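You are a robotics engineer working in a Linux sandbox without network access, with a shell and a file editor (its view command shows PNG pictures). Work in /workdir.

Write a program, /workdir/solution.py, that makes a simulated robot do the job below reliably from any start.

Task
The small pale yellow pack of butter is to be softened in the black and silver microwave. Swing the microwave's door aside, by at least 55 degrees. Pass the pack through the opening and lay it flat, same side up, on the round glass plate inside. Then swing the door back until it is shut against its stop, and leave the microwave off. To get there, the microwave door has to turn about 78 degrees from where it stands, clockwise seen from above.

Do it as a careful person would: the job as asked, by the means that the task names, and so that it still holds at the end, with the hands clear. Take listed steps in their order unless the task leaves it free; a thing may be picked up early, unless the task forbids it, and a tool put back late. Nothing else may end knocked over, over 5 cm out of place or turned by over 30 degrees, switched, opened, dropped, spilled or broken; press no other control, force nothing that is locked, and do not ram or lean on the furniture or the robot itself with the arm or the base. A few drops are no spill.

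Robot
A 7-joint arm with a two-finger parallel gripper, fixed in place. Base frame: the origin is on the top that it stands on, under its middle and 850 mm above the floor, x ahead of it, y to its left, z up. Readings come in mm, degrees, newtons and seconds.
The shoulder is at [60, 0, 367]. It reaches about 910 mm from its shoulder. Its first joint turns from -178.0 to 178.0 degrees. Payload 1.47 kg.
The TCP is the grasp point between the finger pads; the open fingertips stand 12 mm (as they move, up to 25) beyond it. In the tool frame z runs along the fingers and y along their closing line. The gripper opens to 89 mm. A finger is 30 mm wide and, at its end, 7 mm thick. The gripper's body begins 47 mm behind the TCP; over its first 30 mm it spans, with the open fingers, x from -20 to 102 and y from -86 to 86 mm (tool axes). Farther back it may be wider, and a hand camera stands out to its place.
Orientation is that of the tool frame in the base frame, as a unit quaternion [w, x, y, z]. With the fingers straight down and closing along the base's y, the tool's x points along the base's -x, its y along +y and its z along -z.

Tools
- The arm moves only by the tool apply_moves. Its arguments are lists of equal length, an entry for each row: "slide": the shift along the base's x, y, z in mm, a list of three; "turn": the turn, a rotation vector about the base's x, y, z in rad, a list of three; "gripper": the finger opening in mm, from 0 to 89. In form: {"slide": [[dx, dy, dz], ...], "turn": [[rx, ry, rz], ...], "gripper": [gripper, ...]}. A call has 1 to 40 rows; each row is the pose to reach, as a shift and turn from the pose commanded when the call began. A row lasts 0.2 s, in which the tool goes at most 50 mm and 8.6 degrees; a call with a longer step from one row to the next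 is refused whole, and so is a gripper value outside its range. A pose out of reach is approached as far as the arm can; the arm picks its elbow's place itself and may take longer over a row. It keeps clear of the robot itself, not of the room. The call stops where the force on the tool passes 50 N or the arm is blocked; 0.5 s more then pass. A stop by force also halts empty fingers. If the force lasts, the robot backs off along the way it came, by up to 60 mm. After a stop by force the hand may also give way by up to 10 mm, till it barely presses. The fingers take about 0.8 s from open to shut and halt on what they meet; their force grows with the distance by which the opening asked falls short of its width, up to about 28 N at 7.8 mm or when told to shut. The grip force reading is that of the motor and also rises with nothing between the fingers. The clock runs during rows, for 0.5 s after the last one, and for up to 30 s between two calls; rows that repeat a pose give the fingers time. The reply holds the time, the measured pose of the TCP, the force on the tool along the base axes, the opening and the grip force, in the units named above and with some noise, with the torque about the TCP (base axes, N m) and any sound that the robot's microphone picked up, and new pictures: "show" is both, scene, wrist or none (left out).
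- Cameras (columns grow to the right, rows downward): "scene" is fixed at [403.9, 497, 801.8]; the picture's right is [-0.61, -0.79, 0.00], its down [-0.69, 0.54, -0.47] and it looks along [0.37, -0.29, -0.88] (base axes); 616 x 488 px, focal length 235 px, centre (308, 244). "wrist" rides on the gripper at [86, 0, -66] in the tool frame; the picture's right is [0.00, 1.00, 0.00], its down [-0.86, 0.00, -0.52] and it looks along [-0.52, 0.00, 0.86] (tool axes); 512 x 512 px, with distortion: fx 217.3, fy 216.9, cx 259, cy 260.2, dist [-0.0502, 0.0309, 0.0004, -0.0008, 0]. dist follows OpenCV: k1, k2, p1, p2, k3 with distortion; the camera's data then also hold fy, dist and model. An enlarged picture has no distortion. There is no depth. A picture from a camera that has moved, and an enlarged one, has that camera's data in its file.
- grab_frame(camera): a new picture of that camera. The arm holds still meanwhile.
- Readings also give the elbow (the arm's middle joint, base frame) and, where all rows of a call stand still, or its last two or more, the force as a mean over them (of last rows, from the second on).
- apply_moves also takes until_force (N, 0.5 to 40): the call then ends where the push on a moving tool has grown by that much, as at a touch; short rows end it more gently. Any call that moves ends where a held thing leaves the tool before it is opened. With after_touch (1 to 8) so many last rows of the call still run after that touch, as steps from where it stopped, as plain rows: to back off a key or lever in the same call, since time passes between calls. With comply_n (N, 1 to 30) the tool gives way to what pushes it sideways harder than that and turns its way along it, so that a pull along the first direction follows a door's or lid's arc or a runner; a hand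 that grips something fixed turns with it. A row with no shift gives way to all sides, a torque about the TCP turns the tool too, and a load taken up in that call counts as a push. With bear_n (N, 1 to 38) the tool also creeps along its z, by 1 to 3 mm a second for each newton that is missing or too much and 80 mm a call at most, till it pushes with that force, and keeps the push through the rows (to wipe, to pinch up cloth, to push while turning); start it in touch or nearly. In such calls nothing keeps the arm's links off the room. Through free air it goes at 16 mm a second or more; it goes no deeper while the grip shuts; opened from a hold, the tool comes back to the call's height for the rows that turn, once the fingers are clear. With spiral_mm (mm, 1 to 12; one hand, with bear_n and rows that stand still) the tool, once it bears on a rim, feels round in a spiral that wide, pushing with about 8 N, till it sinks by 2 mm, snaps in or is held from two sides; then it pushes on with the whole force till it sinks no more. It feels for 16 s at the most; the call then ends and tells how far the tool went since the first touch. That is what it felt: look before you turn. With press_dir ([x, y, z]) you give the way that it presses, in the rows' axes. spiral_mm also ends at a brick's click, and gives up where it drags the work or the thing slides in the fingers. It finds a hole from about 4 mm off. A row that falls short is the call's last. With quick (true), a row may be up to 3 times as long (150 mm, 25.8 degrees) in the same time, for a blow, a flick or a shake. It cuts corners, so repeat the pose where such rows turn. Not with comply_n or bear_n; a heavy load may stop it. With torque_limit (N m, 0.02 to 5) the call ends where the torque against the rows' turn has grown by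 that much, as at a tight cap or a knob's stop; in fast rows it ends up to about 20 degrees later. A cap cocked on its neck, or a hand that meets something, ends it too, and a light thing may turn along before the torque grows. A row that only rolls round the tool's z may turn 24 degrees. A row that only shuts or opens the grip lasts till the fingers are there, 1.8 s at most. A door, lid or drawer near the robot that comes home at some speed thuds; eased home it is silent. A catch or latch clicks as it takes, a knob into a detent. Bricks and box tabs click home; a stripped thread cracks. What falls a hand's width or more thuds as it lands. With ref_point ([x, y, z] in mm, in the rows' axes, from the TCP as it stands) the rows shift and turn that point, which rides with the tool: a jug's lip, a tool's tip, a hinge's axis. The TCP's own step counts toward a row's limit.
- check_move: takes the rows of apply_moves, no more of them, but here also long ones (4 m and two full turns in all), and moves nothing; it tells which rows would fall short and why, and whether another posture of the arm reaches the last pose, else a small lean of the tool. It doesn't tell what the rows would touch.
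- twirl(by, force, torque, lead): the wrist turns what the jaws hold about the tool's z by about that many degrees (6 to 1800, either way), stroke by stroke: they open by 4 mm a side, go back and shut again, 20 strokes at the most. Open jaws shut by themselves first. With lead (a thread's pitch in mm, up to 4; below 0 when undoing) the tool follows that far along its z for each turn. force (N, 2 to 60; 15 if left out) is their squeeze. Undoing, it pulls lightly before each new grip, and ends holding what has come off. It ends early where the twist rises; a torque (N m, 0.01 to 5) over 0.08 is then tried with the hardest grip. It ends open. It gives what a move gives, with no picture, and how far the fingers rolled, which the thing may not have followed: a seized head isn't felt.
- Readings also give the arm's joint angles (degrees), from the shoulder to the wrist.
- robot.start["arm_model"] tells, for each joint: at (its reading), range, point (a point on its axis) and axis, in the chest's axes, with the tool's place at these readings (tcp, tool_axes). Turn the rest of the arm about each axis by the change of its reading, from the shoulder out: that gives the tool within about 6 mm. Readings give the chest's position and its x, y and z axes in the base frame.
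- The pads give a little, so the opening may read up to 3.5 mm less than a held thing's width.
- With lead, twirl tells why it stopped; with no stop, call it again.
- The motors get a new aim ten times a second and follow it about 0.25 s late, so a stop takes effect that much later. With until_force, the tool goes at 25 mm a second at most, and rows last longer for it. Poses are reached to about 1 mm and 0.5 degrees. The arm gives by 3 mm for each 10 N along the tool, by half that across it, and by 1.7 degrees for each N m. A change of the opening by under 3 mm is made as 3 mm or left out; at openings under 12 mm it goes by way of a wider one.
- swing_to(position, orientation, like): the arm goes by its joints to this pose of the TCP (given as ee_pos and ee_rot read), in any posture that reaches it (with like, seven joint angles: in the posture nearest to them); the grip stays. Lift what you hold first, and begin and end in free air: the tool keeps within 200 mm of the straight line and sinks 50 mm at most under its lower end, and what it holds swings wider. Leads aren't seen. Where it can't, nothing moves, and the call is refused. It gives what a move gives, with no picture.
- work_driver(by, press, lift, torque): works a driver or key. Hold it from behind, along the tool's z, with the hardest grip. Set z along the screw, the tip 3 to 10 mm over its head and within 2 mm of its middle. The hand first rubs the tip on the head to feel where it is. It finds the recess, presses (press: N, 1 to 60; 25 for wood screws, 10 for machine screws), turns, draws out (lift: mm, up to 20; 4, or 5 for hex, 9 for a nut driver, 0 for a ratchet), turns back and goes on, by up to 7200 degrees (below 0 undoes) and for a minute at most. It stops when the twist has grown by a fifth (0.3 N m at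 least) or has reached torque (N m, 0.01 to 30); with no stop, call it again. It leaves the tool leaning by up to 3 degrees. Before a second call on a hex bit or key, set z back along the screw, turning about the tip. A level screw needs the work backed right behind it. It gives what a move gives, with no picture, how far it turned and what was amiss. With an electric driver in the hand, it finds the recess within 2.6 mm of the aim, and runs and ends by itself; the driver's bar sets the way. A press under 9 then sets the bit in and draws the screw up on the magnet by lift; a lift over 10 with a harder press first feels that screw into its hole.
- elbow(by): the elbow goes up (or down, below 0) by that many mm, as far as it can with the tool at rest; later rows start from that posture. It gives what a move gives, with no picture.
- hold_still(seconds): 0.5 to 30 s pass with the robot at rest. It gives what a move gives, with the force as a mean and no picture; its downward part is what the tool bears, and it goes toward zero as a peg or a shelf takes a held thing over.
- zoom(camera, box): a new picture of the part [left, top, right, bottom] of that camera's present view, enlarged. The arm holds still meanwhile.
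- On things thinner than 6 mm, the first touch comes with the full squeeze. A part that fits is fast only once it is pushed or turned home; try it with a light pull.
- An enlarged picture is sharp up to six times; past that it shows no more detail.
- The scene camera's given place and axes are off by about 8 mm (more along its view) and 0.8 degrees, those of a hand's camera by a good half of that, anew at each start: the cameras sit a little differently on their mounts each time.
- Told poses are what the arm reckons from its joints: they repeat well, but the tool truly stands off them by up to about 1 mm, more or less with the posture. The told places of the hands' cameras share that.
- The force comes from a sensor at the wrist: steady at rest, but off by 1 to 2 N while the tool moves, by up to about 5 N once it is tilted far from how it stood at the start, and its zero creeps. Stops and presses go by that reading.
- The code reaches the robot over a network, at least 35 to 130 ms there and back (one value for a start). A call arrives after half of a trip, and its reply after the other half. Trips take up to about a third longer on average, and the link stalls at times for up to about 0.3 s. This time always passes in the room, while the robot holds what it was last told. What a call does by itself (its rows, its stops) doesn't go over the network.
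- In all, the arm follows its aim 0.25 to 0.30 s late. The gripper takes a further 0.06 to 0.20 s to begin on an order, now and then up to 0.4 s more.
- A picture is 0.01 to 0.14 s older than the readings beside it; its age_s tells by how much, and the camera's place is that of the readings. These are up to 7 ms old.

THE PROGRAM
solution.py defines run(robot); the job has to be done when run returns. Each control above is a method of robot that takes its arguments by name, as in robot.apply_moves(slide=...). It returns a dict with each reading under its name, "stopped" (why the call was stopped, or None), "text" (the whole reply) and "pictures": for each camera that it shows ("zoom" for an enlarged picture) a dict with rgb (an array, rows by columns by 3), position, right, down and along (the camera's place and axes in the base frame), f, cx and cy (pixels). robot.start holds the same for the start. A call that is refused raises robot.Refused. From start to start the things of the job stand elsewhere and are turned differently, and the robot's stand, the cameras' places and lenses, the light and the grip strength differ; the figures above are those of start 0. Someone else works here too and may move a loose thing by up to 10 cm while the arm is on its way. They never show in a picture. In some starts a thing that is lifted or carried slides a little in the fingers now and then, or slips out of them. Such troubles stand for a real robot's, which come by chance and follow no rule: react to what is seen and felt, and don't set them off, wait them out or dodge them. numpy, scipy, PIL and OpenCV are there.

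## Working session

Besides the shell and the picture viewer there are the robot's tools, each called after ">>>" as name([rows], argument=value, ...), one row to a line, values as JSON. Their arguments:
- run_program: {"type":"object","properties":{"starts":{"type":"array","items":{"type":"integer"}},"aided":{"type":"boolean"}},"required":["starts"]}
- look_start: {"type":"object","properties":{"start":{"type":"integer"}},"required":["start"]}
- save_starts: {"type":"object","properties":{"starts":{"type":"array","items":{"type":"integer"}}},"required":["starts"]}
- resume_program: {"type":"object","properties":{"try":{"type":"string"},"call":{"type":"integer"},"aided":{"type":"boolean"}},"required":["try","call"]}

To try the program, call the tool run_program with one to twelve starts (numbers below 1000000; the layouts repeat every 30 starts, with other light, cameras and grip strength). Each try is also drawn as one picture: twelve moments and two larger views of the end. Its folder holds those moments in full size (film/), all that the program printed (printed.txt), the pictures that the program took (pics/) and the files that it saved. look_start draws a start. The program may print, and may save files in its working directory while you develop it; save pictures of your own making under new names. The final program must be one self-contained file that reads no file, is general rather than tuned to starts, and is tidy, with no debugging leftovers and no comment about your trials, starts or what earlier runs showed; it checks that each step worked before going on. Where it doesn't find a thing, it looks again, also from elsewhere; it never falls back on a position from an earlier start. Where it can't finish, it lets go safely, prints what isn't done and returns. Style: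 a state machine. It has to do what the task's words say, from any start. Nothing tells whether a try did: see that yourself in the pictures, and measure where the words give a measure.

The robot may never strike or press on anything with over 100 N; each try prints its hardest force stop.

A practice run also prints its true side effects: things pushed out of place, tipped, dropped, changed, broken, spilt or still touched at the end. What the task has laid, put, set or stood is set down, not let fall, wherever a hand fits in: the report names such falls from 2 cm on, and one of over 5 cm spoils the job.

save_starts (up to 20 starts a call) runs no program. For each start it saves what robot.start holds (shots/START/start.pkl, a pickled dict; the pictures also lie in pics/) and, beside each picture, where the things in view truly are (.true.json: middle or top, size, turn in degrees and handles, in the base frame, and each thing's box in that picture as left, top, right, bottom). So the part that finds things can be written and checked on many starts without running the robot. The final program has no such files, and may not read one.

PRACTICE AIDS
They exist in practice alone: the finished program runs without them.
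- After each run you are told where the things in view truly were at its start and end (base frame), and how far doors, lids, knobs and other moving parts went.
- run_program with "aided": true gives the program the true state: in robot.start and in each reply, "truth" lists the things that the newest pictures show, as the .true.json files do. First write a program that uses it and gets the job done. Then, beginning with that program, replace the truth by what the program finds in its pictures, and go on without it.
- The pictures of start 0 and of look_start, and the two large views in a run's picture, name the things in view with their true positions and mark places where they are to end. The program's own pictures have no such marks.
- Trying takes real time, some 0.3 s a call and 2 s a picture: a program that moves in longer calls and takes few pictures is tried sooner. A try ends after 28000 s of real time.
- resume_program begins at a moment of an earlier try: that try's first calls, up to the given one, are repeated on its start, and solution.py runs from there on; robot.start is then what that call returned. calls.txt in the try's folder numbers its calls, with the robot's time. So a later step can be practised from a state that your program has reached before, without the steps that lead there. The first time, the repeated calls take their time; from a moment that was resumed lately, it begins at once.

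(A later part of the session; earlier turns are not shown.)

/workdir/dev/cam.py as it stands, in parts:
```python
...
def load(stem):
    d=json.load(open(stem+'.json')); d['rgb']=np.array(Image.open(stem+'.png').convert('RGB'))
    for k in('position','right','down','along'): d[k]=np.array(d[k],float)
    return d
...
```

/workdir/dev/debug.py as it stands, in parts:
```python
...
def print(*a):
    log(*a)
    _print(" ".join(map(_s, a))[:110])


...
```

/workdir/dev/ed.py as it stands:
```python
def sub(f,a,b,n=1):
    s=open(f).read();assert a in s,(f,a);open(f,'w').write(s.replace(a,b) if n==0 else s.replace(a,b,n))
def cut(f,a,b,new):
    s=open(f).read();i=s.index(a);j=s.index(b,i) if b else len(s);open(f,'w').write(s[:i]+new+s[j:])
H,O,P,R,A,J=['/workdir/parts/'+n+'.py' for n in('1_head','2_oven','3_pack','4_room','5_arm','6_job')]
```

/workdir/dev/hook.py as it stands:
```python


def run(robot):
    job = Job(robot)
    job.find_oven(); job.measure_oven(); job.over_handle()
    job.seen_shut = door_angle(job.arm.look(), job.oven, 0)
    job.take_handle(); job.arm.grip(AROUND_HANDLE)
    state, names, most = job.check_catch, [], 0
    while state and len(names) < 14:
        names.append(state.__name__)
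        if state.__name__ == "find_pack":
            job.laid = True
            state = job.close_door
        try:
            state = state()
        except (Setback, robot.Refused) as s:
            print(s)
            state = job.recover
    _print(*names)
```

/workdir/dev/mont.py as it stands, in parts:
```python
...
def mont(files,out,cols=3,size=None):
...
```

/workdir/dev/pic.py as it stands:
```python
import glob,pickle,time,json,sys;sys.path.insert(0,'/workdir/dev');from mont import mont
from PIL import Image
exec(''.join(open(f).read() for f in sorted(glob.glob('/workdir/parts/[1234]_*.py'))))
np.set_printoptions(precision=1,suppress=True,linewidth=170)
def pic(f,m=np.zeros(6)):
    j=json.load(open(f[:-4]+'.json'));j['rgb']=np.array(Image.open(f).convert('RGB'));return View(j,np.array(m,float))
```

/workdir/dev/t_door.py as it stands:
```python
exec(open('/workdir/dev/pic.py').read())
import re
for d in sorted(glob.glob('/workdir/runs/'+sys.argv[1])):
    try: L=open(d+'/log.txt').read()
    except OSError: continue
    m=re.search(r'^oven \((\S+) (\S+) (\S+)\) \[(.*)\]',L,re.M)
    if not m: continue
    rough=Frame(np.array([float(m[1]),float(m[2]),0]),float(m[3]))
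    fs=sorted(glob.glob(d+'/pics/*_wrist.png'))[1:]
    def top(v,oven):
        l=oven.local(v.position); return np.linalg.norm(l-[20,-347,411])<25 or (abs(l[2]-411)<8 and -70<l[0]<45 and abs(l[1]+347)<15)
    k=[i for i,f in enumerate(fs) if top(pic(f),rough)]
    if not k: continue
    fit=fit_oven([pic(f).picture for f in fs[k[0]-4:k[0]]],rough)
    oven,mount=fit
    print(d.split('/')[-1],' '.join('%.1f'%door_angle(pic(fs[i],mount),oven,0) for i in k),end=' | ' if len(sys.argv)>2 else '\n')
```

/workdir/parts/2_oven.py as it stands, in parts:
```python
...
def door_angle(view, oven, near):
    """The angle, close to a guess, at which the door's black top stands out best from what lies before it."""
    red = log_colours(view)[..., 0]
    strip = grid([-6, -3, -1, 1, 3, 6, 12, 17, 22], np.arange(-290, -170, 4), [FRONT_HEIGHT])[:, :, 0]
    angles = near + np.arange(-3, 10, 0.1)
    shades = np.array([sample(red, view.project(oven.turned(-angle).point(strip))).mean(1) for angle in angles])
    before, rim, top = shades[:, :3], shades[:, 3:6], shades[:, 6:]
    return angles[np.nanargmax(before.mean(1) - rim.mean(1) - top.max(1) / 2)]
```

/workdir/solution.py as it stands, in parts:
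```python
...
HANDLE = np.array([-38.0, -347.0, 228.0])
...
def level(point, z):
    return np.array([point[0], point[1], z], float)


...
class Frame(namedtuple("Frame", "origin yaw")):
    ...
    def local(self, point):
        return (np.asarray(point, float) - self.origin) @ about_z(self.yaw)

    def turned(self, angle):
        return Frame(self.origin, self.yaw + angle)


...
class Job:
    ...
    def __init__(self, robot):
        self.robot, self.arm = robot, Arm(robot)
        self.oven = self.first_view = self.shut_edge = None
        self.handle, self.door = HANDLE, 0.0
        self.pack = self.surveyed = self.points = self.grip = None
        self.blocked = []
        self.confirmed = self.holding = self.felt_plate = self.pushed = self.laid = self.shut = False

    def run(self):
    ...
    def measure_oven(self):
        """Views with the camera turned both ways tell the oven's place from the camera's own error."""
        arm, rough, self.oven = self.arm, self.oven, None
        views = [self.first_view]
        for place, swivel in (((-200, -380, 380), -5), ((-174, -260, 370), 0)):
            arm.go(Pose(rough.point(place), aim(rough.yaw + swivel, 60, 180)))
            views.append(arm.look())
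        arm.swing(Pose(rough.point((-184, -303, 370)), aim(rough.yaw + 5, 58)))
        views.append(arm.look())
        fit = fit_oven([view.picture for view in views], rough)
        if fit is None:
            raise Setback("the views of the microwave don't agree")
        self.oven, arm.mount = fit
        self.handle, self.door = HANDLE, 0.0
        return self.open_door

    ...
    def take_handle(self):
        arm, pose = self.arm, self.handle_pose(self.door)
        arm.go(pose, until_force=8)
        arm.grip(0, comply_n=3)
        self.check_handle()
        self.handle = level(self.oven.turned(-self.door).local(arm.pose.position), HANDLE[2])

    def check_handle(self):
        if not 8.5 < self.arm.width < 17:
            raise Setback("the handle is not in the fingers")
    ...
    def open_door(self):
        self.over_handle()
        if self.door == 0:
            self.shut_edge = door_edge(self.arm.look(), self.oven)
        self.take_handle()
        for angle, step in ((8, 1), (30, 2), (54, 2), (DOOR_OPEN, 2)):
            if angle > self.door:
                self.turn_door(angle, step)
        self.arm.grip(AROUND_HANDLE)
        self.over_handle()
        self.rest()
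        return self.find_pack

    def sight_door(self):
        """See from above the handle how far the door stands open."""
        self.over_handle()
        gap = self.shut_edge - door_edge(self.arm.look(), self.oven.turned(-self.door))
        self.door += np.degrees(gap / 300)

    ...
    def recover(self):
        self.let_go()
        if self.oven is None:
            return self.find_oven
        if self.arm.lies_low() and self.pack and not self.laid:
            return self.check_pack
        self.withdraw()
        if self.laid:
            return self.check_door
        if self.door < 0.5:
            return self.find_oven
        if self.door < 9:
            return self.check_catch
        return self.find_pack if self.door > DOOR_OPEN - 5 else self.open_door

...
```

```bash
cd /workdir && python3 - <<'E'
exec(open('dev/ed.py').read())
sub(O,'np.arange(-290, -170, 4)','np.arange(-296, -230, 3)')
sub(O,'np.nanargmax(before.mean(1) - rim.mean(1) - top.max(1) / 2)','np.argmax(np.nan_to_num(before.mean(1) - rim.mean(1) - top.max(1) / 2, nan=-9))')
E
python3 dev/t_door.py '031*'; python3 dev/t_door.py '02[1-5]*' x
```

```text
031_start100 -0.8 -0.8 4.7 -0.8
031_start101 -0.7 -0.8 5.1 -0.7
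031_start103 -0.9 -0.8 5.4 -0.9
031_start104 -0.7 -0.8 5.7 -0.2
031_start106 -0.8 -0.7 5.1 1.7 -0.7
031_start109 -0.9 -0.9 5.3 -1.0
031_start112 -0.8 -0.8 5.1 -0.7
031_start113 -0.8 -0.8 4.5 -0.8
031_start124 -0.8 -0.9 5.3 4.4 5.2
031_start126 -0.9 -0.9 5.4 -0.9
031_start97 -1.0 -0.9 5.3 -1.0
031_start98 -0.8 -0.7 5.2 -0.8
021_start100 -0.8 -0.8 | 021_start101 -0.9 -0.9 | 021_start102 -0.8 | 021_start103 -0.9 -0.9 | 021_start104 -0.8 -0.8 | 021_start105 -0.8 -0.9 | 021_start106 -0.8 -0.8 | 021_start97 -1.0 -1.0 | 021_start98 -0.8 -0.8 | 021_start99 -0.9 -0.9 | 022_start107 -0.9 -0.9 | 022_start108 -0.7 -0.9 | 022_start109 -0.9 -1.0 | 022_start110 -0.3 -0.4 | 022_start111 -0.8 -0.8 | 022_start112 -0.7 -0.7 | 022_start113 -0.8 -0.8 | 022_start114 -0.2 -0.2 | 022_start115 -0.8 -0.9 | 022_start116 -0.7 -0.8 | 023_start117 -0.8 -0.9 | 023_start118 -0.9 -0.9 | 023_start119 -0.8 -0.8 | 023_start120 -0.4 -0.4 | 023_start121 -0.7 -0.8 | 023_start122 -0.8 -0.8 | 023_start123 -0.8 -0.9 | 023_start124 -0.8 -0.9 | 023_start125 -0.9 -0.9 | 023_start126 -0.9 -0.9 | 024_start127 -0.9 -0.9 | 024_start128 -0.6 -0.6 | 024_start129 -0.9 -1.0 | 024_start130 -0.8 | 024_start132 -0.8 -0.7 | 024_start134 -0.8 -0.8 | 024_start136 -0.1 -0.2 | 024_start141 -0.7 -0.8 | 024_start142 -0.8 -0.3 | 024_start144 -0.9 -0.9 | 024_start153 -0.7 -0.7 | 024_start154 -0.8 -0.9 | 025_start118 -0.9 1.6 1.6 1.6 1.6 1.6 1.6 1.6 1.7 1.7 1.6 1.6 1.7 1.7 1.7 1.7 1.6 | 025_start119 -0.2 -0.8 | 025_start128 -0.7 -0.8 | 025_start130 -0.8 -0.9 | 
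```

```bash
cd /workdir && python3 - <<'E'
exec(open('dev/ed.py').read())
sub(J,'''        self.confirmed = self.holding = self.felt_plate = self.pushed = self.laid = self.shut = False
''','''        self.felt_handle = self.confirmed = self.holding = self.felt_plate = False
        self.pushed = self.laid = self.shut = False
''')
sub(J,'''        self.handle = level(self.oven.turned(-self.door).local(arm.pose.position), HANDLE[2])

    def check_handle''','''        self.handle = level(self.oven.turned(-self.door).local(arm.pose.position), HANDLE[2])
        self.felt_handle = True

    def check_handle''')
sub(J,'''        if self.door == 0:
            self.seen_shut''','''        if not self.felt_handle:
            self.seen_shut''')
sub(J,'''        if self.door < 0.5:
            return self.find_oven
''','''        if not self.felt_handle:
            return self.find_oven
''')
sub(J,'''        self.oven, arm.mount = fit
        self.handle, self.door = HANDLE, 0.0
''','''        self.oven, arm.mount = fit
''')
sub('dev/hook.py','state = job.close_door','was = job.door; job.sight_door(); names.append("%.1f/%.1f" % (was, job.door))\n            state = job.close_door')
E
cat parts/*.py dev/debug.py dev/hook.py > solution.py
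```

```text
(no output)
```

>>> run_program(starts=[106,124,118,99,111])

```text
start 106: the program ran to its end; ended at 102 s after 52 calls; force stops 0; side effects: none; picture: runs/032_start106/film.png
truly, at the start (base frame, mm): microwave door middle [668.0, 406.0, 151.0], turned to 0.0 degrees (shut 0.0, open 100.0); butter pack middle [463.0, 80.0, 20.0], turned -8.0 degrees; microwave time dial middle [643.0, 162.0, 157.0], turned to -0.0 degrees (shut 0.0, open 330.0); sandwich press plate middle [320.0, -233.0, 93.0], turned to -0.0 degrees (shut 0.0, open 100.0); microwave start button middle [652.0, 140.0, 49.0], slid to -0.0 (shut 0.0, open 2.0); sandwich press middle [320.0, -256.0, 34.0], turned -180.0 degrees; microwave stop button middle [652.0, 184.0, 49.0], slid to -0.0 (shut 0.0, open 2.0); sandwich press switch middle [210.0, -119.0, 28.0], turned to -7.0 degrees (shut -7.0, open 7.0); rice cooker heat dial middle [737.0, -137.0, 52.0], turned to 210.0 degrees (shut 210.0, open 0.0); rice cooker lid middle [829.0, -229.0, 215.0], turned -135.0 degrees
truly, at the end (base frame, mm): microwave door middle [668.0, 406.0, 151.0], turned to -0.0 degrees (shut 0.0, open 100.0); butter pack middle [463.0, 80.0, 20.0], turned -8.0 degrees; microwave time dial middle [643.0, 162.0, 157.0], turned to -0.0 degrees (shut 0.0, open 330.0); microwave stop button middle [652.0, 184.0, 49.0], slid to -0.0 (shut 0.0, open 2.0); microwave start button middle [652.0, 140.0, 49.0], slid to -0.0 (shut 0.0, open 2.0)
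truly, parts that move: microwave door turns from 0 (shut) to 100 (open) degrees: 0 at the start, 0 to 78.1 on the way, -0 at the end; microwave time dial turns from 0 (shut) to 330 (open) degrees: -0 at the start, -0 to -0 on the way, -0 at the end; sandwich press plate turns from 0 (shut) to 100 (open) degrees: -0 at the start, -0 to -0 on the way, -0 at the end; microwave start button slides from 0 (shut) to 2 (open) mm: -0 at the start, -0 to -0 on the way, -0 at the end; microwave stop button slides from 0 (shut) to 2 (open) mm: -0 at the start, -0 to -0 on the way, -0 at the end; sandwich press switch turns from -7 (shut) to 7 (open) degrees: -7 at the start, -7 to -7 on the way, -7 at the end; rice cooker heat dial turns from 210 (shut) to 0 (open) degrees: 210 at the start, 210 to 210 on the way, 210 at the end; microwave turntable turns from 0 (shut) to 90 (open) degrees: 0 at the start, 0 to 0 on the way, 0 at the end
check_catch hook_door check_catch open_door find_pack 78.0/78.6 check_door

start 124: the program ran to its end; ended at 96 s after 52 calls; force stops 0; side effects: none; picture: runs/032_start124/film.png
truly, at the start (base frame, mm): microwave door middle [406.0, -668.0, 151.0], turned to 0.0 degrees (shut 0.0, open 100.0); butter pack middle [57.0, -286.0, 20.0], turned 33.0 degrees; microwave time dial middle [162.0, -643.0, 157.0], turned to -0.0 degrees (shut 0.0, open 330.0); microwave start button middle [140.0, -652.0, 49.0], slid to -0.0 (shut 0.0, open 2.0); microwave stop button middle [184.0, -652.0, 49.0], slid to -0.0 (shut 0.0, open 2.0)
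truly, at the end (base frame, mm): microwave door middle [406.0, -668.0, 151.0], turned to 0.0 degrees (shut 0.0, open 100.0); butter pack middle [57.0, -286.0, 20.0], turned 33.0 degrees; microwave time dial middle [162.0, -643.0, 157.0], turned to -0.0 degrees (shut 0.0, open 330.0); microwave stop button middle [184.0, -652.0, 49.0], slid to -0.0 (shut 0.0, open 2.0); microwave start button middle [140.0, -652.0, 49.0], slid to -0.0 (shut 0.0, open 2.0)
truly, parts that move: microwave door turns from 0 (shut) to 100 (open) degrees: 0 at the start, 0 to 77.9 on the way, 0 at the end; microwave time dial turns from 0 (shut) to 330 (open) degrees: -0 at the start, -0 to -0 on the way, -0 at the end; microwave start button slides from 0 (shut) to 2 (open) mm: -0 at the start, -0 to -0 on the way, -0 at the end; microwave stop button slides from 0 (shut) to 2 (open) mm: -0 at the start, -0 to -0 on the way, -0 at the end; microwave turntable turns from 0 (shut) to 90 (open) degrees: 0 at the start, 0 to 0 on the way, 0 at the end; rice cooker heat dial turns from 210 (shut) to 0 (open) degrees: 210 at the start, 210 to 210 on the way, 210 at the end; odds unit top drawer slides from 0 (shut) to 410 (open) mm: 0 at the start, 0 to 0 on the way, 0 at the end
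check_catch hook_door check_catch open_door find_pack 77.9/78.4 check_door

start 118: the program ran to its end; ended at 96 s after 53 calls; force stops 0; side effects: none; picture: runs/032_start118/film.png
truly, at the start (base frame, mm): microwave door middle [760.0, -185.0, 151.0], turned to 0.0 degrees (shut 0.0, open 100.0); butter pack middle [326.0, -357.0, 20.0], turned -148.0 degrees
truly, at the end (base frame, mm): microwave door middle [760.0, -185.0, 151.0], turned to 0.0 degrees (shut 0.0, open 100.0); butter pack middle [326.0, -357.0, 20.0], turned -148.0 degrees; microwave time dial middle [569.0, -340.0, 157.0], turned to -0.0 degrees (shut 0.0, open 330.0); microwave stop button middle [591.0, -331.0, 49.0], slid to -0.0 (shut 0.0, open 2.0); microwave start button middle [559.0, -362.0, 49.0], slid to -0.0 (shut 0.0, open 2.0)
truly, parts that move: microwave door turns from 0 (shut) to 100 (open) degrees: 0 at the start, 0 to 77.8 on the way, 0 at the end; microwave time dial turns from 0 (shut) to 330 (open) degrees: -0 at the start, -0 to -0 on the way, -0 at the end; microwave stop button slides from 0 (shut) to 2 (open) mm: -0 at the start, -0 to -0 on the way, -0 at the end; microwave start button slides from 0 (shut) to 2 (open) mm: -0 at the start, -0 to -0 on the way, -0 at the end; microwave turntable turns from 0 (shut) to 90 (open) degrees: 0 at the start, 0 to 0 on the way, 0 at the end; rice cooker heat dial turns from 210 (shut) to 0 (open) degrees: 210 at the start, 210 to 210 on the way, 210 at the end; odds unit top drawer slides from 0 (shut) to 410 (open) mm: 0 at the start, 0 to 0 on the way, 0 at the end
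check_catch hook_door check_catch open_door find_pack 77.8/78.1 check_door

start 99: the program ran to its end; ended at 95 s after 51 calls; force stops 0; side effects: none; picture: runs/032_start99/film.png
truly, at the start (base frame, mm): microwave door middle [718.0, 406.0, 151.0], turned to 0.0 degrees (shut 0.0, open 100.0); butter pack middle [425.0, -9.0, 20.0], turned 80.0 degrees; microwave time dial middle [693.0, 162.0, 157.0], turned to -0.0 degrees (shut 0.0, open 330.0); microwave stop button middle [702.0, 184.0, 49.0], slid to -0.0 (shut 0.0, open 2.0); microwave start button middle [702.0, 140.0, 49.0], slid to -0.0 (shut 0.0, open 2.0)
truly, at the end (base frame, mm): microwave door middle [718.0, 406.0, 151.0], turned to 0.0 degrees (shut 0.0, open 100.0); butter pack middle [425.0, -9.0, 20.0], turned 80.0 degrees; microwave time dial middle [693.0, 162.0, 157.0], turned to -0.0 degrees (shut 0.0, open 330.0); microwave stop button middle [702.0, 184.0, 49.0], slid to -0.0 (shut 0.0, open 2.0); microwave start button middle [702.0, 140.0, 49.0], slid to -0.0 (shut 0.0, open 2.0)
truly, parts that move: microwave door turns from 0 (shut) to 100 (open) degrees: 0 at the start, 0 to 77.6 on the way, 0 at the end; microwave time dial turns from 0 (shut) to 330 (open) degrees: -0 at the start, -0 to -0 on the way, -0 at the end; microwave stop button slides from 0 (shut) to 2 (open) mm: -0 at the start, -0 to -0 on the way, -0 at the end; microwave start button slides from 0 (shut) to 2 (open) mm: -0 at the start, -0 to -0 on the way, -0 at the end; microwave turntable turns from 0 (shut) to 90 (open) degrees: 0 at the start, 0 to 0 on the way, 0 at the end; odds unit top drawer slides from 0 (shut) to 410 (open) mm: 0 at the start, 0 to 0 on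 the way, 0 at the end; rice cooker heat dial turns from 210 (shut) to 0 (open) degrees: 210 at the start, 210 to 210 on the way, 210 at the end
check_catch hook_door check_catch open_door find_pack 77.8/78.1 check_door

start 111: the program ran to its end; ended at 102 s after 53 calls; force stops 0; side effects: none; picture: runs/032_start111/film.png
truly, at the start (base frame, mm): microwave door middle [795.0, -221.0, 151.0], turned to 0.0 degrees (shut 0.0, open 100.0); butter pack middle [248.0, -342.0, 20.0], turned 133.0 degrees; microwave plate top [916.0, -354.0, 52.0], turned -135.0 degrees; microwave time dial middle [604.0, -376.0, 157.0], turned to -0.0 degrees (shut 0.0, open 330.0)
truly, at the end (base frame, mm): microwave door middle [795.0, -221.0, 151.0], turned to 0.0 degrees (shut 0.0, open 100.0); butter pack middle [248.0, -342.0, 20.0], turned 133.0 degrees; microwave time dial middle [604.0, -376.0, 157.0], turned to -0.0 degrees (shut 0.0, open 330.0); microwave stop button middle [626.0, -367.0, 49.0], slid to -0.0 (shut 0.0, open 2.0); microwave start button middle [595.0, -398.0, 49.0], slid to -0.0 (shut 0.0, open 2.0)
truly, parts that move: microwave door turns from 0 (shut) to 100 (open) degrees: 0 at the start, 0 to 78.1 on the way, 0 at the end; microwave time dial turns from 0 (shut) to 330 (open) degrees: -0 at the start, -0 to -0 on the way, -0 at the end; microwave stop button slides from 0 (shut) to 2 (open) mm: -0 at the start, -0 to -0 on the way, -0 at the end; microwave start button slides from 0 (shut) to 2 (open) mm: -0 at the start, -0 to -0 on the way, -0 at the end; microwave turntable turns from 0 (shut) to 90 (open) degrees: 0 at the start, 0 to 0 on the way, 0 at the end; odds unit top drawer slides from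 0 (shut) to 410 (open) mm: 0 at the start, 0 to 0 on the way, 0 at the end; rice cooker heat dial turns from 210 (shut) to 0 (open) degrees: 210 at the start, 210 to 210 on the way, 210 at the end
check_catch hook_door check_catch open_door find_pack 78.0/78.4 check_door
```

```bash
cd /workdir && cat parts/*.py > /tmp/final.py && python3 -m pyflakes /tmp/final.py 2>&1 | head; awk 'length>120' /tmp/final.py; cat parts/*.py dev/debug.py > solution.py; python3 -c "import ast;ast.parse(open('solution.py').read())"
```

```text
python3.13: No module named pyflakes
```

>>> run_program(starts=[160,161,162,163,164,165,166,167,168,169,170,171])

```text
start 160: the program ran to its end; ended at 137 s after 67 calls; force stops 0; side effects: none; picture: runs/033_start160/film.png
truly, at the start (base frame, mm): microwave door middle [718.0, 406.0, 151.0], turned to 0.0 degrees (shut 0.0, open 100.0); butter pack middle [571.0, -5.0, 20.0], turned 42.0 degrees
truly, at the end (base frame, mm): microwave door middle [718.0, 406.0, 151.0], turned to 0.0 degrees (shut 0.0, open 100.0); butter pack middle [844.0, 381.0, 72.0], turned 20.0 degrees; microwave time dial middle [693.0, 162.0, 157.0], turned to -0.0 degrees (shut 0.0, open 330.0); microwave stop button middle [702.0, 184.0, 49.0], slid to -0.0 (shut 0.0, open 2.0); microwave start button middle [702.0, 140.0, 49.0], slid to -0.0 (shut 0.0, open 2.0)
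truly, parts that move: microwave door turns from 0 (shut) to 100 (open) degrees: 0 at the start, 0 to 77.5 on the way, 0 at the end; microwave time dial turns from 0 (shut) to 330 (open) degrees: -0 at the start, -0 to -0 on the way, -0 at the end; microwave stop button slides from 0 (shut) to 2 (open) mm: -0 at the start, -0 to -0 on the way, -0 at the end; microwave start button slides from 0 (shut) to 2 (open) mm: -0 at the start, -0 to -0 on the way, -0 at the end; microwave turntable turns from 0 (shut) to 90 (open) degrees: 0 at the start, -0.2 to 0 on the way, -0.2 at the end; odds unit top drawer slides from 0 (shut) to 410 (open) mm: 0 at the start, 0 to 0 on the way, 0 at the end; rice cooker heat dial turns from 210 (shut) to 0 (open) degrees: 210 at the start, 210 to 210 on the way, 210 at the end; sandwich press plate turns from 0 (shut) to 100 (open) degrees: -0 at the start, -0 to -0 on the way, -0 at the end
find pick stage regrip lay check [-55.4 -17.3   0. ]

start 161: the program ran to its end; ended at 165 s after 77 calls; force stops 0; side effects: none; picture: runs/033_start161/film.png
truly, at the start (base frame, mm): microwave door middle [668.0, 406.0, 151.0], turned to 0.0 degrees (shut 0.0, open 100.0); butter pack middle [395.0, 57.0, 20.0], turned 150.0 degrees; microwave time dial middle [643.0, 162.0, 157.0], turned to -0.0 degrees (shut 0.0, open 330.0); microwave stop button middle [652.0, 184.0, 49.0], slid to -0.0 (shut 0.0, open 2.0); microwave start button middle [652.0, 140.0, 49.0], slid to -0.0 (shut 0.0, open 2.0)
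truly, at the end (base frame, mm): microwave door middle [668.0, 406.0, 151.0], turned to 0.0 degrees (shut 0.0, open 100.0); butter pack middle [832.0, 402.0, 72.0], turned 22.0 degrees; microwave time dial middle [643.0, 162.0, 157.0], turned to -0.0 degrees (shut 0.0, open 330.0); microwave stop button middle [652.0, 184.0, 49.0], slid to -0.0 (shut 0.0, open 2.0); microwave start button middle [652.0, 140.0, 49.0], slid to -0.0 (shut 0.0, open 2.0)
truly, parts that move: microwave door turns from 0 (shut) to 100 (open) degrees: 0 at the start, 0 to 78.1 on the way, 0 at the end; microwave time dial turns from 0 (shut) to 330 (open) degrees: -0 at the start, -0 to -0 on the way, -0 at the end; microwave stop button slides from 0 (shut) to 2 (open) mm: -0 at the start, -0 to -0 on the way, -0 at the end; microwave start button slides from 0 (shut) to 2 (open) mm: -0 at the start, -0 to -0 on the way, -0 at the end; microwave turntable turns from 0 (shut) to 90 (open) degrees: 0 at the start, -0.4 to 0 on the way, -0.4 at the end; odds unit top drawer slides from 0 (shut) to 410 (open) mm: 0 at the start, 0 to 0 on the way, 0 at the end; rice cooker heat dial turns from 210 (shut) to 0 (open) degrees: 210 at the start, 210 to 210 on the way, 210 at the end; sandwich press plate turns from 0 (shut) to 100 (open) degrees: -0 at the start, -0 to -0 on the way, -0 at the end
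lay_pack: stopped in row 5: the held thing left the tool; the commanded pose is now the measured one
find pick stage regrip lay recover check regrip lay check [-16.   0.   0.]

start 162: the program ran to its end; ended at 138 s after 68 calls; force stops 0; side effects: none; picture: runs/033_start162/film.png
truly, at the start (base frame, mm): microwave door middle [668.0, 406.0, 151.0], turned to 0.0 degrees (shut 0.0, open 100.0); butter pack middle [378.0, 59.0, 20.0], turned -22.0 degrees; microwave plate top [848.0, 398.0, 52.0], turned -90.0 degrees
truly, at the end (base frame, mm): microwave door middle [668.0, 406.0, 151.0], turned to 0.0 degrees (shut 0.0, open 100.0); butter pack middle [833.0, 401.0, 72.0], turned 21.0 degrees; microwave plate top [848.0, 398.0, 52.0], turned -90.0 degrees; microwave time dial middle [643.0, 162.0, 157.0], turned to -0.0 degrees (shut 0.0, open 330.0); microwave stop button middle [652.0, 184.0, 49.0], slid to -0.0 (shut 0.0, open 2.0); microwave start button middle [652.0, 140.0, 49.0], slid to -0.0 (shut 0.0, open 2.0)
truly, parts that move: microwave door turns from 0 (shut) to 100 (open) degrees: 0 at the start, 0 to 78.2 on the way, 0 at the end; microwave time dial turns from 0 (shut) to 330 (open) degrees: -0 at the start, -0 to -0 on the way, -0 at the end; microwave stop button slides from 0 (shut) to 2 (open) mm: -0 at the start, -0 to -0 on the way, -0 at the end; microwave start button slides from 0 (shut) to 2 (open) mm: -0 at the start, -0 to -0 on the way, -0 at the end; microwave turntable turns from 0 (shut) to 90 (open) degrees: 0 at the start, -0.5 to 0 on the way, -0.5 at the end; odds unit top drawer slides from 0 (shut) to 410 (open) mm: 0 at the start, 0 to 0 on the way, 0 at the end; rice cooker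 heat dial turns from 210 (shut) to 0 (open) degrees: 210 at the start, 210 to 210 on the way, 210 at the end; sandwich press plate turns from 0 (shut) to 100 (open) degrees: -0 at the start, -0 to -0 on the way, -0 at the end
find pick stage regrip lay check [-14.    0.4  -0. ]

start 163: the program ran to its end; ended at 160 s after 83 calls; force stops 0; side effects: none; picture: runs/033_start163/film.png
truly, at the start (base frame, mm): microwave door middle [668.0, 406.0, 151.0], turned to 0.0 degrees (shut 0.0, open 100.0); butter pack middle [417.0, 81.0, 20.0], turned 75.0 degrees
truly, at the end (base frame, mm): microwave door middle [668.0, 406.0, 151.0], turned to 0.0 degrees (shut 0.0, open 100.0); microwave time dial middle [643.0, 162.0, 157.0], turned to -0.0 degrees (shut 0.0, open 330.0); microwave stop button middle [652.0, 184.0, 49.0], slid to -0.0 (shut 0.0, open 2.0); microwave start button middle [652.0, 140.0, 49.0], slid to -0.0 (shut 0.0, open 2.0)
truly, parts that move: microwave door turns from 0 (shut) to 100 (open) degrees: 0 at the start, 0 to 78 on the way, 0 at the end; microwave time dial turns from 0 (shut) to 330 (open) degrees: -0 at the start, -0 to -0 on the way, -0 at the end; microwave stop button slides from 0 (shut) to 2 (open) mm: -0 at the start, -0 to -0 on the way, -0 at the end; microwave start button slides from 0 (shut) to 2 (open) mm: -0 at the start, -0 to -0 on the way, -0 at the end; microwave turntable turns from 0 (shut) to 90 (open) degrees: 0 at the start, 0 to 0 on the way, -0 at the end; odds unit top drawer slides from 0 (shut) to 410 (open) mm: 0 at the start, 0 to 0 on the way, 0 at the end; rice cooker heat dial turns from 210 (shut) to 0 (open) degrees: 210 at the start, 210 to 210 on the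 way, 210 at the end; sandwich press plate turns from 0 (shut) to 100 (open) degrees: -0 at the start, -0 to -0 on the way, -0 at the end
find pick find pick stage regrip lay check [-12.8   1.6  -0. ]

start 164: the program ran to its end; ended at 161 s after 84 calls; force stops 0; side effects: none; picture: runs/033_start164/film.png
truly, at the start (base frame, mm): microwave door middle [668.0, 406.0, 151.0], turned to 0.0 degrees (shut 0.0, open 100.0); butter pack middle [407.0, 17.0, 20.0], turned 176.0 degrees; microwave time dial middle [643.0, 162.0, 157.0], turned to -0.0 degrees (shut 0.0, open 330.0); microwave stop button middle [652.0, 184.0, 49.0], slid to -0.0 (shut 0.0, open 2.0); microwave start button middle [652.0, 140.0, 49.0], slid to -0.0 (shut 0.0, open 2.0)
truly, at the end (base frame, mm): microwave door middle [668.0, 406.0, 151.0], turned to 0.0 degrees (shut 0.0, open 100.0); butter pack middle [833.0, 398.0, 72.0], turned -159.0 degrees; microwave time dial middle [643.0, 162.0, 157.0], turned to -0.0 degrees (shut 0.0, open 330.0); microwave stop button middle [652.0, 184.0, 49.0], slid to -0.0 (shut 0.0, open 2.0); microwave start button middle [652.0, 140.0, 49.0], slid to -0.0 (shut 0.0, open 2.0)
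truly, parts that move: microwave door turns from 0 (shut) to 100 (open) degrees: 0 at the start, 0 to 78.4 on the way, 0 at the end; microwave time dial turns from 0 (shut) to 330 (open) degrees: -0 at the start, -0 to -0 on the way, -0 at the end; microwave stop button slides from 0 (shut) to 2 (open) mm: -0 at the start, -0 to -0 on the way, -0 at the end; microwave start button slides from 0 (shut) to 2 (open) mm: -0 at the start, -0 to -0 on the way, -0 at the end; microwave turntable turns from 0 (shut) to 90 (open) degrees: 0 at the start, 0 to 0 on the way, 0 at the end; odds unit top drawer slides from 0 (shut) to 410 (open) mm: 0 at the start, 0 to 0 on the way, 0 at the end; rice cooker heat dial turns from 210 (shut) to 0 (open) degrees: 210 at the start, 210 to 210 on the way, 210 at the end; sandwich press plate turns from 0 (shut) to 100 (open) degrees: -0 at the start, -0 to -0 on the way, -0 at the end
find drag find pick stage regrip lay check [-15.6  -1.1   0. ]

start 165: the program ran to its end; ended at 142 s after 68 calls; force stops 0; side effects: none; picture: runs/033_start165/film.png
truly, at the start (base frame, mm): microwave door middle [760.0, -185.0, 151.0], turned to 0.0 degrees (shut 0.0, open 100.0); butter pack middle [340.0, -421.0, 20.0], turned -58.0 degrees; microwave time dial middle [569.0, -340.0, 157.0], turned to -0.0 degrees (shut 0.0, open 330.0); sandwich press plate middle [62.0, -391.0, 93.0], turned to -0.0 degrees (shut 0.0, open 100.0); sandwich press switch middle [64.0, -233.0, 28.0], turned to -7.0 degrees (shut -7.0, open 7.0); microwave start button middle [559.0, -362.0, 49.0], slid to -0.0 (shut 0.0, open 2.0); sandwich press middle [45.0, -407.0, 34.0], turned 135.0 degrees
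truly, at the end (base frame, mm): microwave door middle [760.0, -185.0, 151.0], turned to 0.0 degrees (shut 0.0, open 100.0); microwave time dial middle [569.0, -340.0, 157.0], turned to -0.0 degrees (shut 0.0, open 330.0); microwave stop button middle [591.0, -331.0, 49.0], slid to -0.0 (shut 0.0, open 2.0); microwave start button middle [559.0, -362.0, 49.0], slid to -0.0 (shut 0.0, open 2.0)
truly, parts that move: microwave door turns from 0 (shut) to 100 (open) degrees: 0 at the start, 0 to 77.9 on the way, 0 at the end; microwave time dial turns from 0 (shut) to 330 (open) degrees: -0 at the start, -0 to -0 on the way, -0 at the end; sandwich press plate turns from 0 (shut) to 100 (open) degrees: -0 at the start, -0 to -0 on the way, -0 at the end; sandwich press switch turns from -7 (shut) to 7 (open) degrees: -7 at the start, -7 to -7 on the way, -7 at the end; microwave start button slides from 0 (shut) to 2 (open) mm: -0 at the start, -0 to -0 on the way, -0 at the end; microwave stop button slides from 0 (shut) to 2 (open) mm: -0 at the start, -0 to -0 on the way, -0 at the end; microwave turntable turns from 0 (shut) to 90 (open) degrees: 0 at the start, 0 to 0 on the way, -0 at the end; rice cooker heat dial turns from 210 (shut) to 0 (open) degrees: 210 at the start, 210 to 210 on the way, 210 at the end
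find pick stage regrip lay check [-9.5  4.7  0. ]

start 166: the program ran to its end; ended at 138 s after 68 calls; force stops 0; side effects: none; picture: runs/033_start166/film.png
truly, at the start (base frame, mm): microwave door middle [668.0, 406.0, 151.0], turned to 0.0 degrees (shut 0.0, open 100.0); butter pack middle [463.0, 80.0, 20.0], turned -8.0 degrees; microwave time dial middle [643.0, 162.0, 157.0], turned to -0.0 degrees (shut 0.0, open 330.0)
truly, at the end (base frame, mm): microwave door middle [668.0, 406.0, 151.0], turned to 0.0 degrees (shut 0.0, open 100.0); microwave time dial middle [643.0, 162.0, 157.0], turned to -0.0 degrees (shut 0.0, open 330.0); microwave stop button middle [652.0, 184.0, 49.0], slid to -0.0 (shut 0.0, open 2.0); microwave start button middle [652.0, 140.0, 49.0], slid to -0.0 (shut 0.0, open 2.0)
truly, parts that move: microwave door turns from 0 (shut) to 100 (open) degrees: 0 at the start, 0 to 78.5 on the way, 0 at the end; microwave time dial turns from 0 (shut) to 330 (open) degrees: -0 at the start, -0 to -0 on the way, -0 at the end; microwave stop button slides from 0 (shut) to 2 (open) mm: -0 at the start, -0 to -0 on the way, -0 at the end; microwave start button slides from 0 (shut) to 2 (open) mm: -0 at the start, -0 to -0 on the way, -0 at the end; microwave turntable turns from 0 (shut) to 90 (open) degrees: 0 at the start, -0.1 to 0 on the way, -0.1 at the end; odds unit top drawer slides from 0 (shut) to 410 (open) mm: 0 at the start, 0 to 0 on the way, 0 at the end; rice cooker heat dial turns from 210 (shut) to 0 (open) degrees: 210 at the start, 210 to 210 on the way, 210 at the end; sandwich press plate turns from 0 (shut) to 100 (open) degrees: -0 at the start, -0 to -0 on the way, -0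 at the end
find pick stage regrip lay check [-16.6  -3.1   0. ]

start 167: the program ran to its end; ended at 159 s after 86 calls; force stops 0; side effects: none; picture: runs/033_start167/film.png
truly, at the start (base frame, mm): microwave door middle [668.0, 406.0, 151.0], turned to 0.0 degrees (shut 0.0, open 100.0); butter pack middle [400.0, 75.0, 20.0], turned -69.0 degrees; microwave plate top [849.0, 398.0, 52.0], turned -90.0 degrees
truly, at the end (base frame, mm): microwave door middle [668.0, 406.0, 151.0], turned to 0.0 degrees (shut 0.0, open 100.0); microwave time dial middle [643.0, 162.0, 157.0], turned to -0.0 degrees (shut 0.0, open 330.0); microwave stop button middle [652.0, 184.0, 49.0], slid to -0.0 (shut 0.0, open 2.0); microwave start button middle [652.0, 140.0, 49.0], slid to -0.0 (shut 0.0, open 2.0)
truly, parts that move: microwave door turns from 0 (shut) to 100 (open) degrees: 0 at the start, 0 to 78 on the way, 0 at the end; microwave time dial turns from 0 (shut) to 330 (open) degrees: -0 at the start, -0 to -0 on the way, -0 at the end; microwave stop button slides from 0 (shut) to 2 (open) mm: -0 at the start, -0 to -0 on the way, -0 at the end; microwave start button slides from 0 (shut) to 2 (open) mm: -0 at the start, -0 to -0 on the way, -0 at the end; microwave turntable turns from 0 (shut) to 90 (open) degrees: 0 at the start, 0 to 0 on the way, 0 at the end; odds unit top drawer slides from 0 (shut) to 410 (open) mm: 0 at the start, 0 to 0 on the way, 0 at the end; rice cooker heat dial turns from 210 (shut) to 0 (open) degrees: 210 at the start, 210 to 210 on the way, 210 at the end; sandwich press plate turns from 0 (shut) to 100 (open) degrees: -0 at the start, -0 to -0 on the way, -0 at the end
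lay_pack: stopped in row 4: the force on the tool changed by as much as was asked; the commanded pose now lies
lay_pack: stopped in row 6: the held thing left the tool; the commanded pose is now the measured one
find pick stage regrip lay recover check regrip lay recover check regrip lay check [-7.   2.6  0. ]

start 168: the program ran to its end; ended at 126 s after 67 calls; force stops 0; side effects: none; picture: runs/033_start168/film.png
truly, at the start (base frame, mm): microwave door middle [668.0, 406.0, 151.0], turned to 0.0 degrees (shut 0.0, open 100.0); butter pack middle [467.0, 66.0, 20.0], turned 16.0 degrees
truly, at the end (base frame, mm): microwave door middle [668.0, 406.0, 151.0], turned to 0.0 degrees (shut 0.0, open 100.0); microwave time dial middle [643.0, 162.0, 157.0], turned to -0.0 degrees (shut 0.0, open 330.0); microwave stop button middle [652.0, 184.0, 49.0], slid to -0.0 (shut 0.0, open 2.0); microwave start button middle [652.0, 140.0, 49.0], slid to -0.0 (shut 0.0, open 2.0)
truly, parts that move: microwave door turns from 0 (shut) to 100 (open) degrees: 0 at the start, 0 to 78.3 on the way, 0 at the end; microwave time dial turns from 0 (shut) to 330 (open) degrees: -0 at the start, -0 to -0 on the way, -0 at the end; microwave stop button slides from 0 (shut) to 2 (open) mm: -0 at the start, -0 to -0 on the way, -0 at the end; microwave start button slides from 0 (shut) to 2 (open) mm: -0 at the start, -0 to -0 on the way, -0 at the end; microwave turntable turns from 0 (shut) to 90 (open) degrees: 0 at the start, 0 to 0 on the way, 0 at the end; odds unit top drawer slides from 0 (shut) to 410 (open) mm: 0 at the start, 0 to 0 on the way, 0 at the end; rice cooker heat dial turns from 210 (shut) to 0 (open) degrees: 210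 at the start, 210 to 210 on the way, 210 at the end; sandwich press plate turns from 0 (shut) to 100 (open) degrees: -0 at the start, -0 to -0 on the way, -0 at the end
find pick stage regrip lay check [-17.6  -0.5   0. ]

start 169: the program ran to its end; ended at 202 s after 104 calls; force stops 0; side effects: none; picture: runs/033_start169/film.png
truly, at the start (base frame, mm): microwave door middle [668.0, 406.0, 151.0], turned to 0.0 degrees (shut 0.0, open 100.0); butter pack middle [410.0, 36.0, 20.0], turned 81.0 degrees; sandwich press plate middle [320.0, -233.0, 93.0], turned to -0.0 degrees (shut 0.0, open 100.0); sandwich press middle [320.0, -256.0, 34.0], turned -180.0 degrees; microwave time dial middle [643.0, 162.0, 157.0], turned to -0.0 degrees (shut 0.0, open 330.0); rice cooker heat dial middle [737.0, -137.0, 52.0], turned to 210.0 degrees (shut 210.0, open 0.0); sandwich press plug middle [520.0, -480.0, 170.0], turned -180.0 degrees; rice cooker lid middle [829.0, -229.0, 215.0], turned -135.0 degrees; microwave start button middle [652.0, 140.0, 49.0], slid to -0.0 (shut 0.0, open 2.0)
truly, at the end (base frame, mm): microwave door middle [668.0, 406.0, 151.0], turned to 0.0 degrees (shut 0.0, open 100.0); butter pack middle [833.0, 403.0, 72.0], turned 22.0 degrees; microwave time dial middle [643.0, 162.0, 157.0], turned to -0.0 degrees (shut 0.0, open 330.0); microwave stop button middle [652.0, 184.0, 49.0], slid to -0.0 (shut 0.0, open 2.0); microwave start button middle [652.0, 140.0, 49.0], slid to -0.0 (shut 0.0, open 2.0)
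truly, parts that move: microwave door turns from 0 (shut) to 100 (open) degrees: 0 at the start, 0 to 78.1 on the way, 0 at the end; sandwich press plate turns from 0 (shut) to 100 (open) degrees: -0 at the start, -0 to -0 on the way, -0 at the end; microwave time dial turns from 0 (shut) to 330 (open) degrees: -0 at the start, -0 to -0 on the way, -0 at the end; rice cooker heat dial turns from 210 (shut) to 0 (open) degrees: 210 at the start, 210 to 210 on the way, 210 at the end; microwave start button slides from 0 (shut) to 2 (open) mm: -0 at the start, -0 to -0 on the way, -0 at the end; microwave stop button slides from 0 (shut) to 2 (open) mm: -0 at the start, -0 to -0 on the way, -0 at the end; microwave turntable turns from 0 (shut) to 90 (open) degrees: 0 at the start, -0.4 to 0 on the way, -0.4 at the end; odds unit top drawer slides from 0 (shut) to 410 (open) mm: 0 at the start, 0 to 0 on the way, 0 at the end
stage_pack: stopped in row 20: the held thing left the tool; the commanded pose is now the measured one
find pick stage recover find drag find pick stage regrip lay check [-17.   1.   0.]

start 170: the program ran to its end; ended at 131 s after 67 calls; force stops 0; side effects: none; picture: runs/033_start170/film.png
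truly, at the start (base frame, mm): microwave door middle [668.0, 406.0, 151.0], turned to 0.0 degrees (shut 0.0, open 100.0); butter pack middle [487.0, 17.0, 20.0], turned -143.0 degrees; microwave time dial middle [643.0, 162.0, 157.0], turned to -0.0 degrees (shut 0.0, open 330.0)
truly, at the end (base frame, mm): microwave door middle [668.0, 406.0, 151.0], turned to 0.0 degrees (shut 0.0, open 100.0); butter pack middle [832.0, 400.0, 72.0], turned -158.0 degrees; microwave time dial middle [643.0, 162.0, 157.0], turned to -0.0 degrees (shut 0.0, open 330.0); microwave stop button middle [652.0, 184.0, 49.0], slid to -0.0 (shut 0.0, open 2.0); microwave start button middle [652.0, 140.0, 49.0], slid to -0.0 (shut 0.0, open 2.0)
truly, parts that move: microwave door turns from 0 (shut) to 100 (open) degrees: 0 at the start, 0 to 78.2 on the way, 0 at the end; microwave time dial turns from 0 (shut) to 330 (open) degrees: -0 at the start, -0 to -0 on the way, -0 at the end; microwave stop button slides from 0 (shut) to 2 (open) mm: -0 at the start, -0 to -0 on the way, -0 at the end; microwave start button slides from 0 (shut) to 2 (open) mm: -0 at the start, -0 to -0 on the way, -0 at the end; microwave turntable turns from 0 (shut) to 90 (open) degrees: 0 at the start, 0 to 0 on the way, 0 at the end; odds unit top drawer slides from 0 (shut) to 410 (open) mm: 0 at the start, 0 to 0 on the way, 0 at the end; rice cooker heat dial turns from 210 (shut) to 0 (open) degrees: 210 at the start, 210 to 210 on the way, 210 at the end; sandwich press plate turns from 0 (shut) to 100 (open) degrees: -0 at the start, -0 to -0 on the way, -0 at the end
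find pick stage regrip lay check [-14.6  -1.4   0. ]

start 171: the program ran to its end; ended at 187 s after 92 calls; force stops 0; side effects: none; picture: runs/033_start171/film.png
truly, at the start (base frame, mm): microwave door middle [795.0, -221.0, 151.0], turned to 0.0 degrees (shut 0.0, open 100.0); butter pack middle [248.0, -342.0, 20.0], turned 133.0 degrees
truly, at the end (base frame, mm): microwave door middle [795.0, -221.0, 151.0], turned to 0.0 degrees (shut 0.0, open 100.0); butter pack middle [869.0, -327.0, 72.0], turned 152.0 degrees; microwave time dial middle [604.0, -376.0, 157.0], turned to -0.0 degrees (shut 0.0, open 330.0); microwave stop button middle [626.0, -367.0, 49.0], slid to -0.0 (shut 0.0, open 2.0); microwave start button middle [595.0, -398.0, 49.0], slid to -0.0 (shut 0.0, open 2.0)
truly, parts that move: microwave door turns from 0 (shut) to 100 (open) degrees: 0 at the start, 0 to 78 on the way, 0 at the end; microwave time dial turns from 0 (shut) to 330 (open) degrees: -0 at the start, -0 to -0 on the way, -0 at the end; microwave stop button slides from 0 (shut) to 2 (open) mm: -0 at the start, -0 to -0 on the way, -0 at the end; microwave start button slides from 0 (shut) to 2 (open) mm: -0 at the start, -0 to -0 on the way, -0 at the end; microwave turntable turns from 0 (shut) to 90 (open) degrees: 0 at the start, 0 to 0 on the way, 0 at the end; odds unit top drawer slides from 0 (shut) to 410 (open) mm: 0 at the start, 0 to 0 on the way, 0 at the end; rice cooker heat dial turns from 210 (shut) to 0 (open) degrees: 210 at the start, 210 to 210 on the way, 210 at the end; sandwich press plate turns from 0 (shut) to 100 (open) degrees: -0 at the start, -0 to -0 on the way, -0 at the end
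lay_pack: stopped in row 5: the held thing left the tool; the commanded pose is now the measured one
find drag find pick stage regrip lay recover check regrip lay check [-45.7 -13.2   0. ]
```

```bash
cd /workdir && cat > dev/laid.py <<'E'
exec(open('/workdir/dev/pic.py').read())
fs=[]
for d in sorted(glob.glob('/workdir/runs/'+sys.argv[1])):
    low=[]
    for f in sorted(glob.glob(d+'/pics/*_wrist.png')):
        j=json.load(open(f[:-4]+'.json'))
        if j['along'][2]<-0.8 and j['along'][2]>-0.95 and 225<j['position'][2]<250: low.append(f)
    if low:
        im=Image.open(low[-1]).convert('RGB').crop((96,10,416,250));p='/tmp/laid_%s.png'%d.split('_start')[-1];im.save(p);fs.append(p)
mont(fs,'/workdir/view/m.png',4,380);print(len(fs))
E
python3 dev/laid.py '033*'
```

```text
12
```

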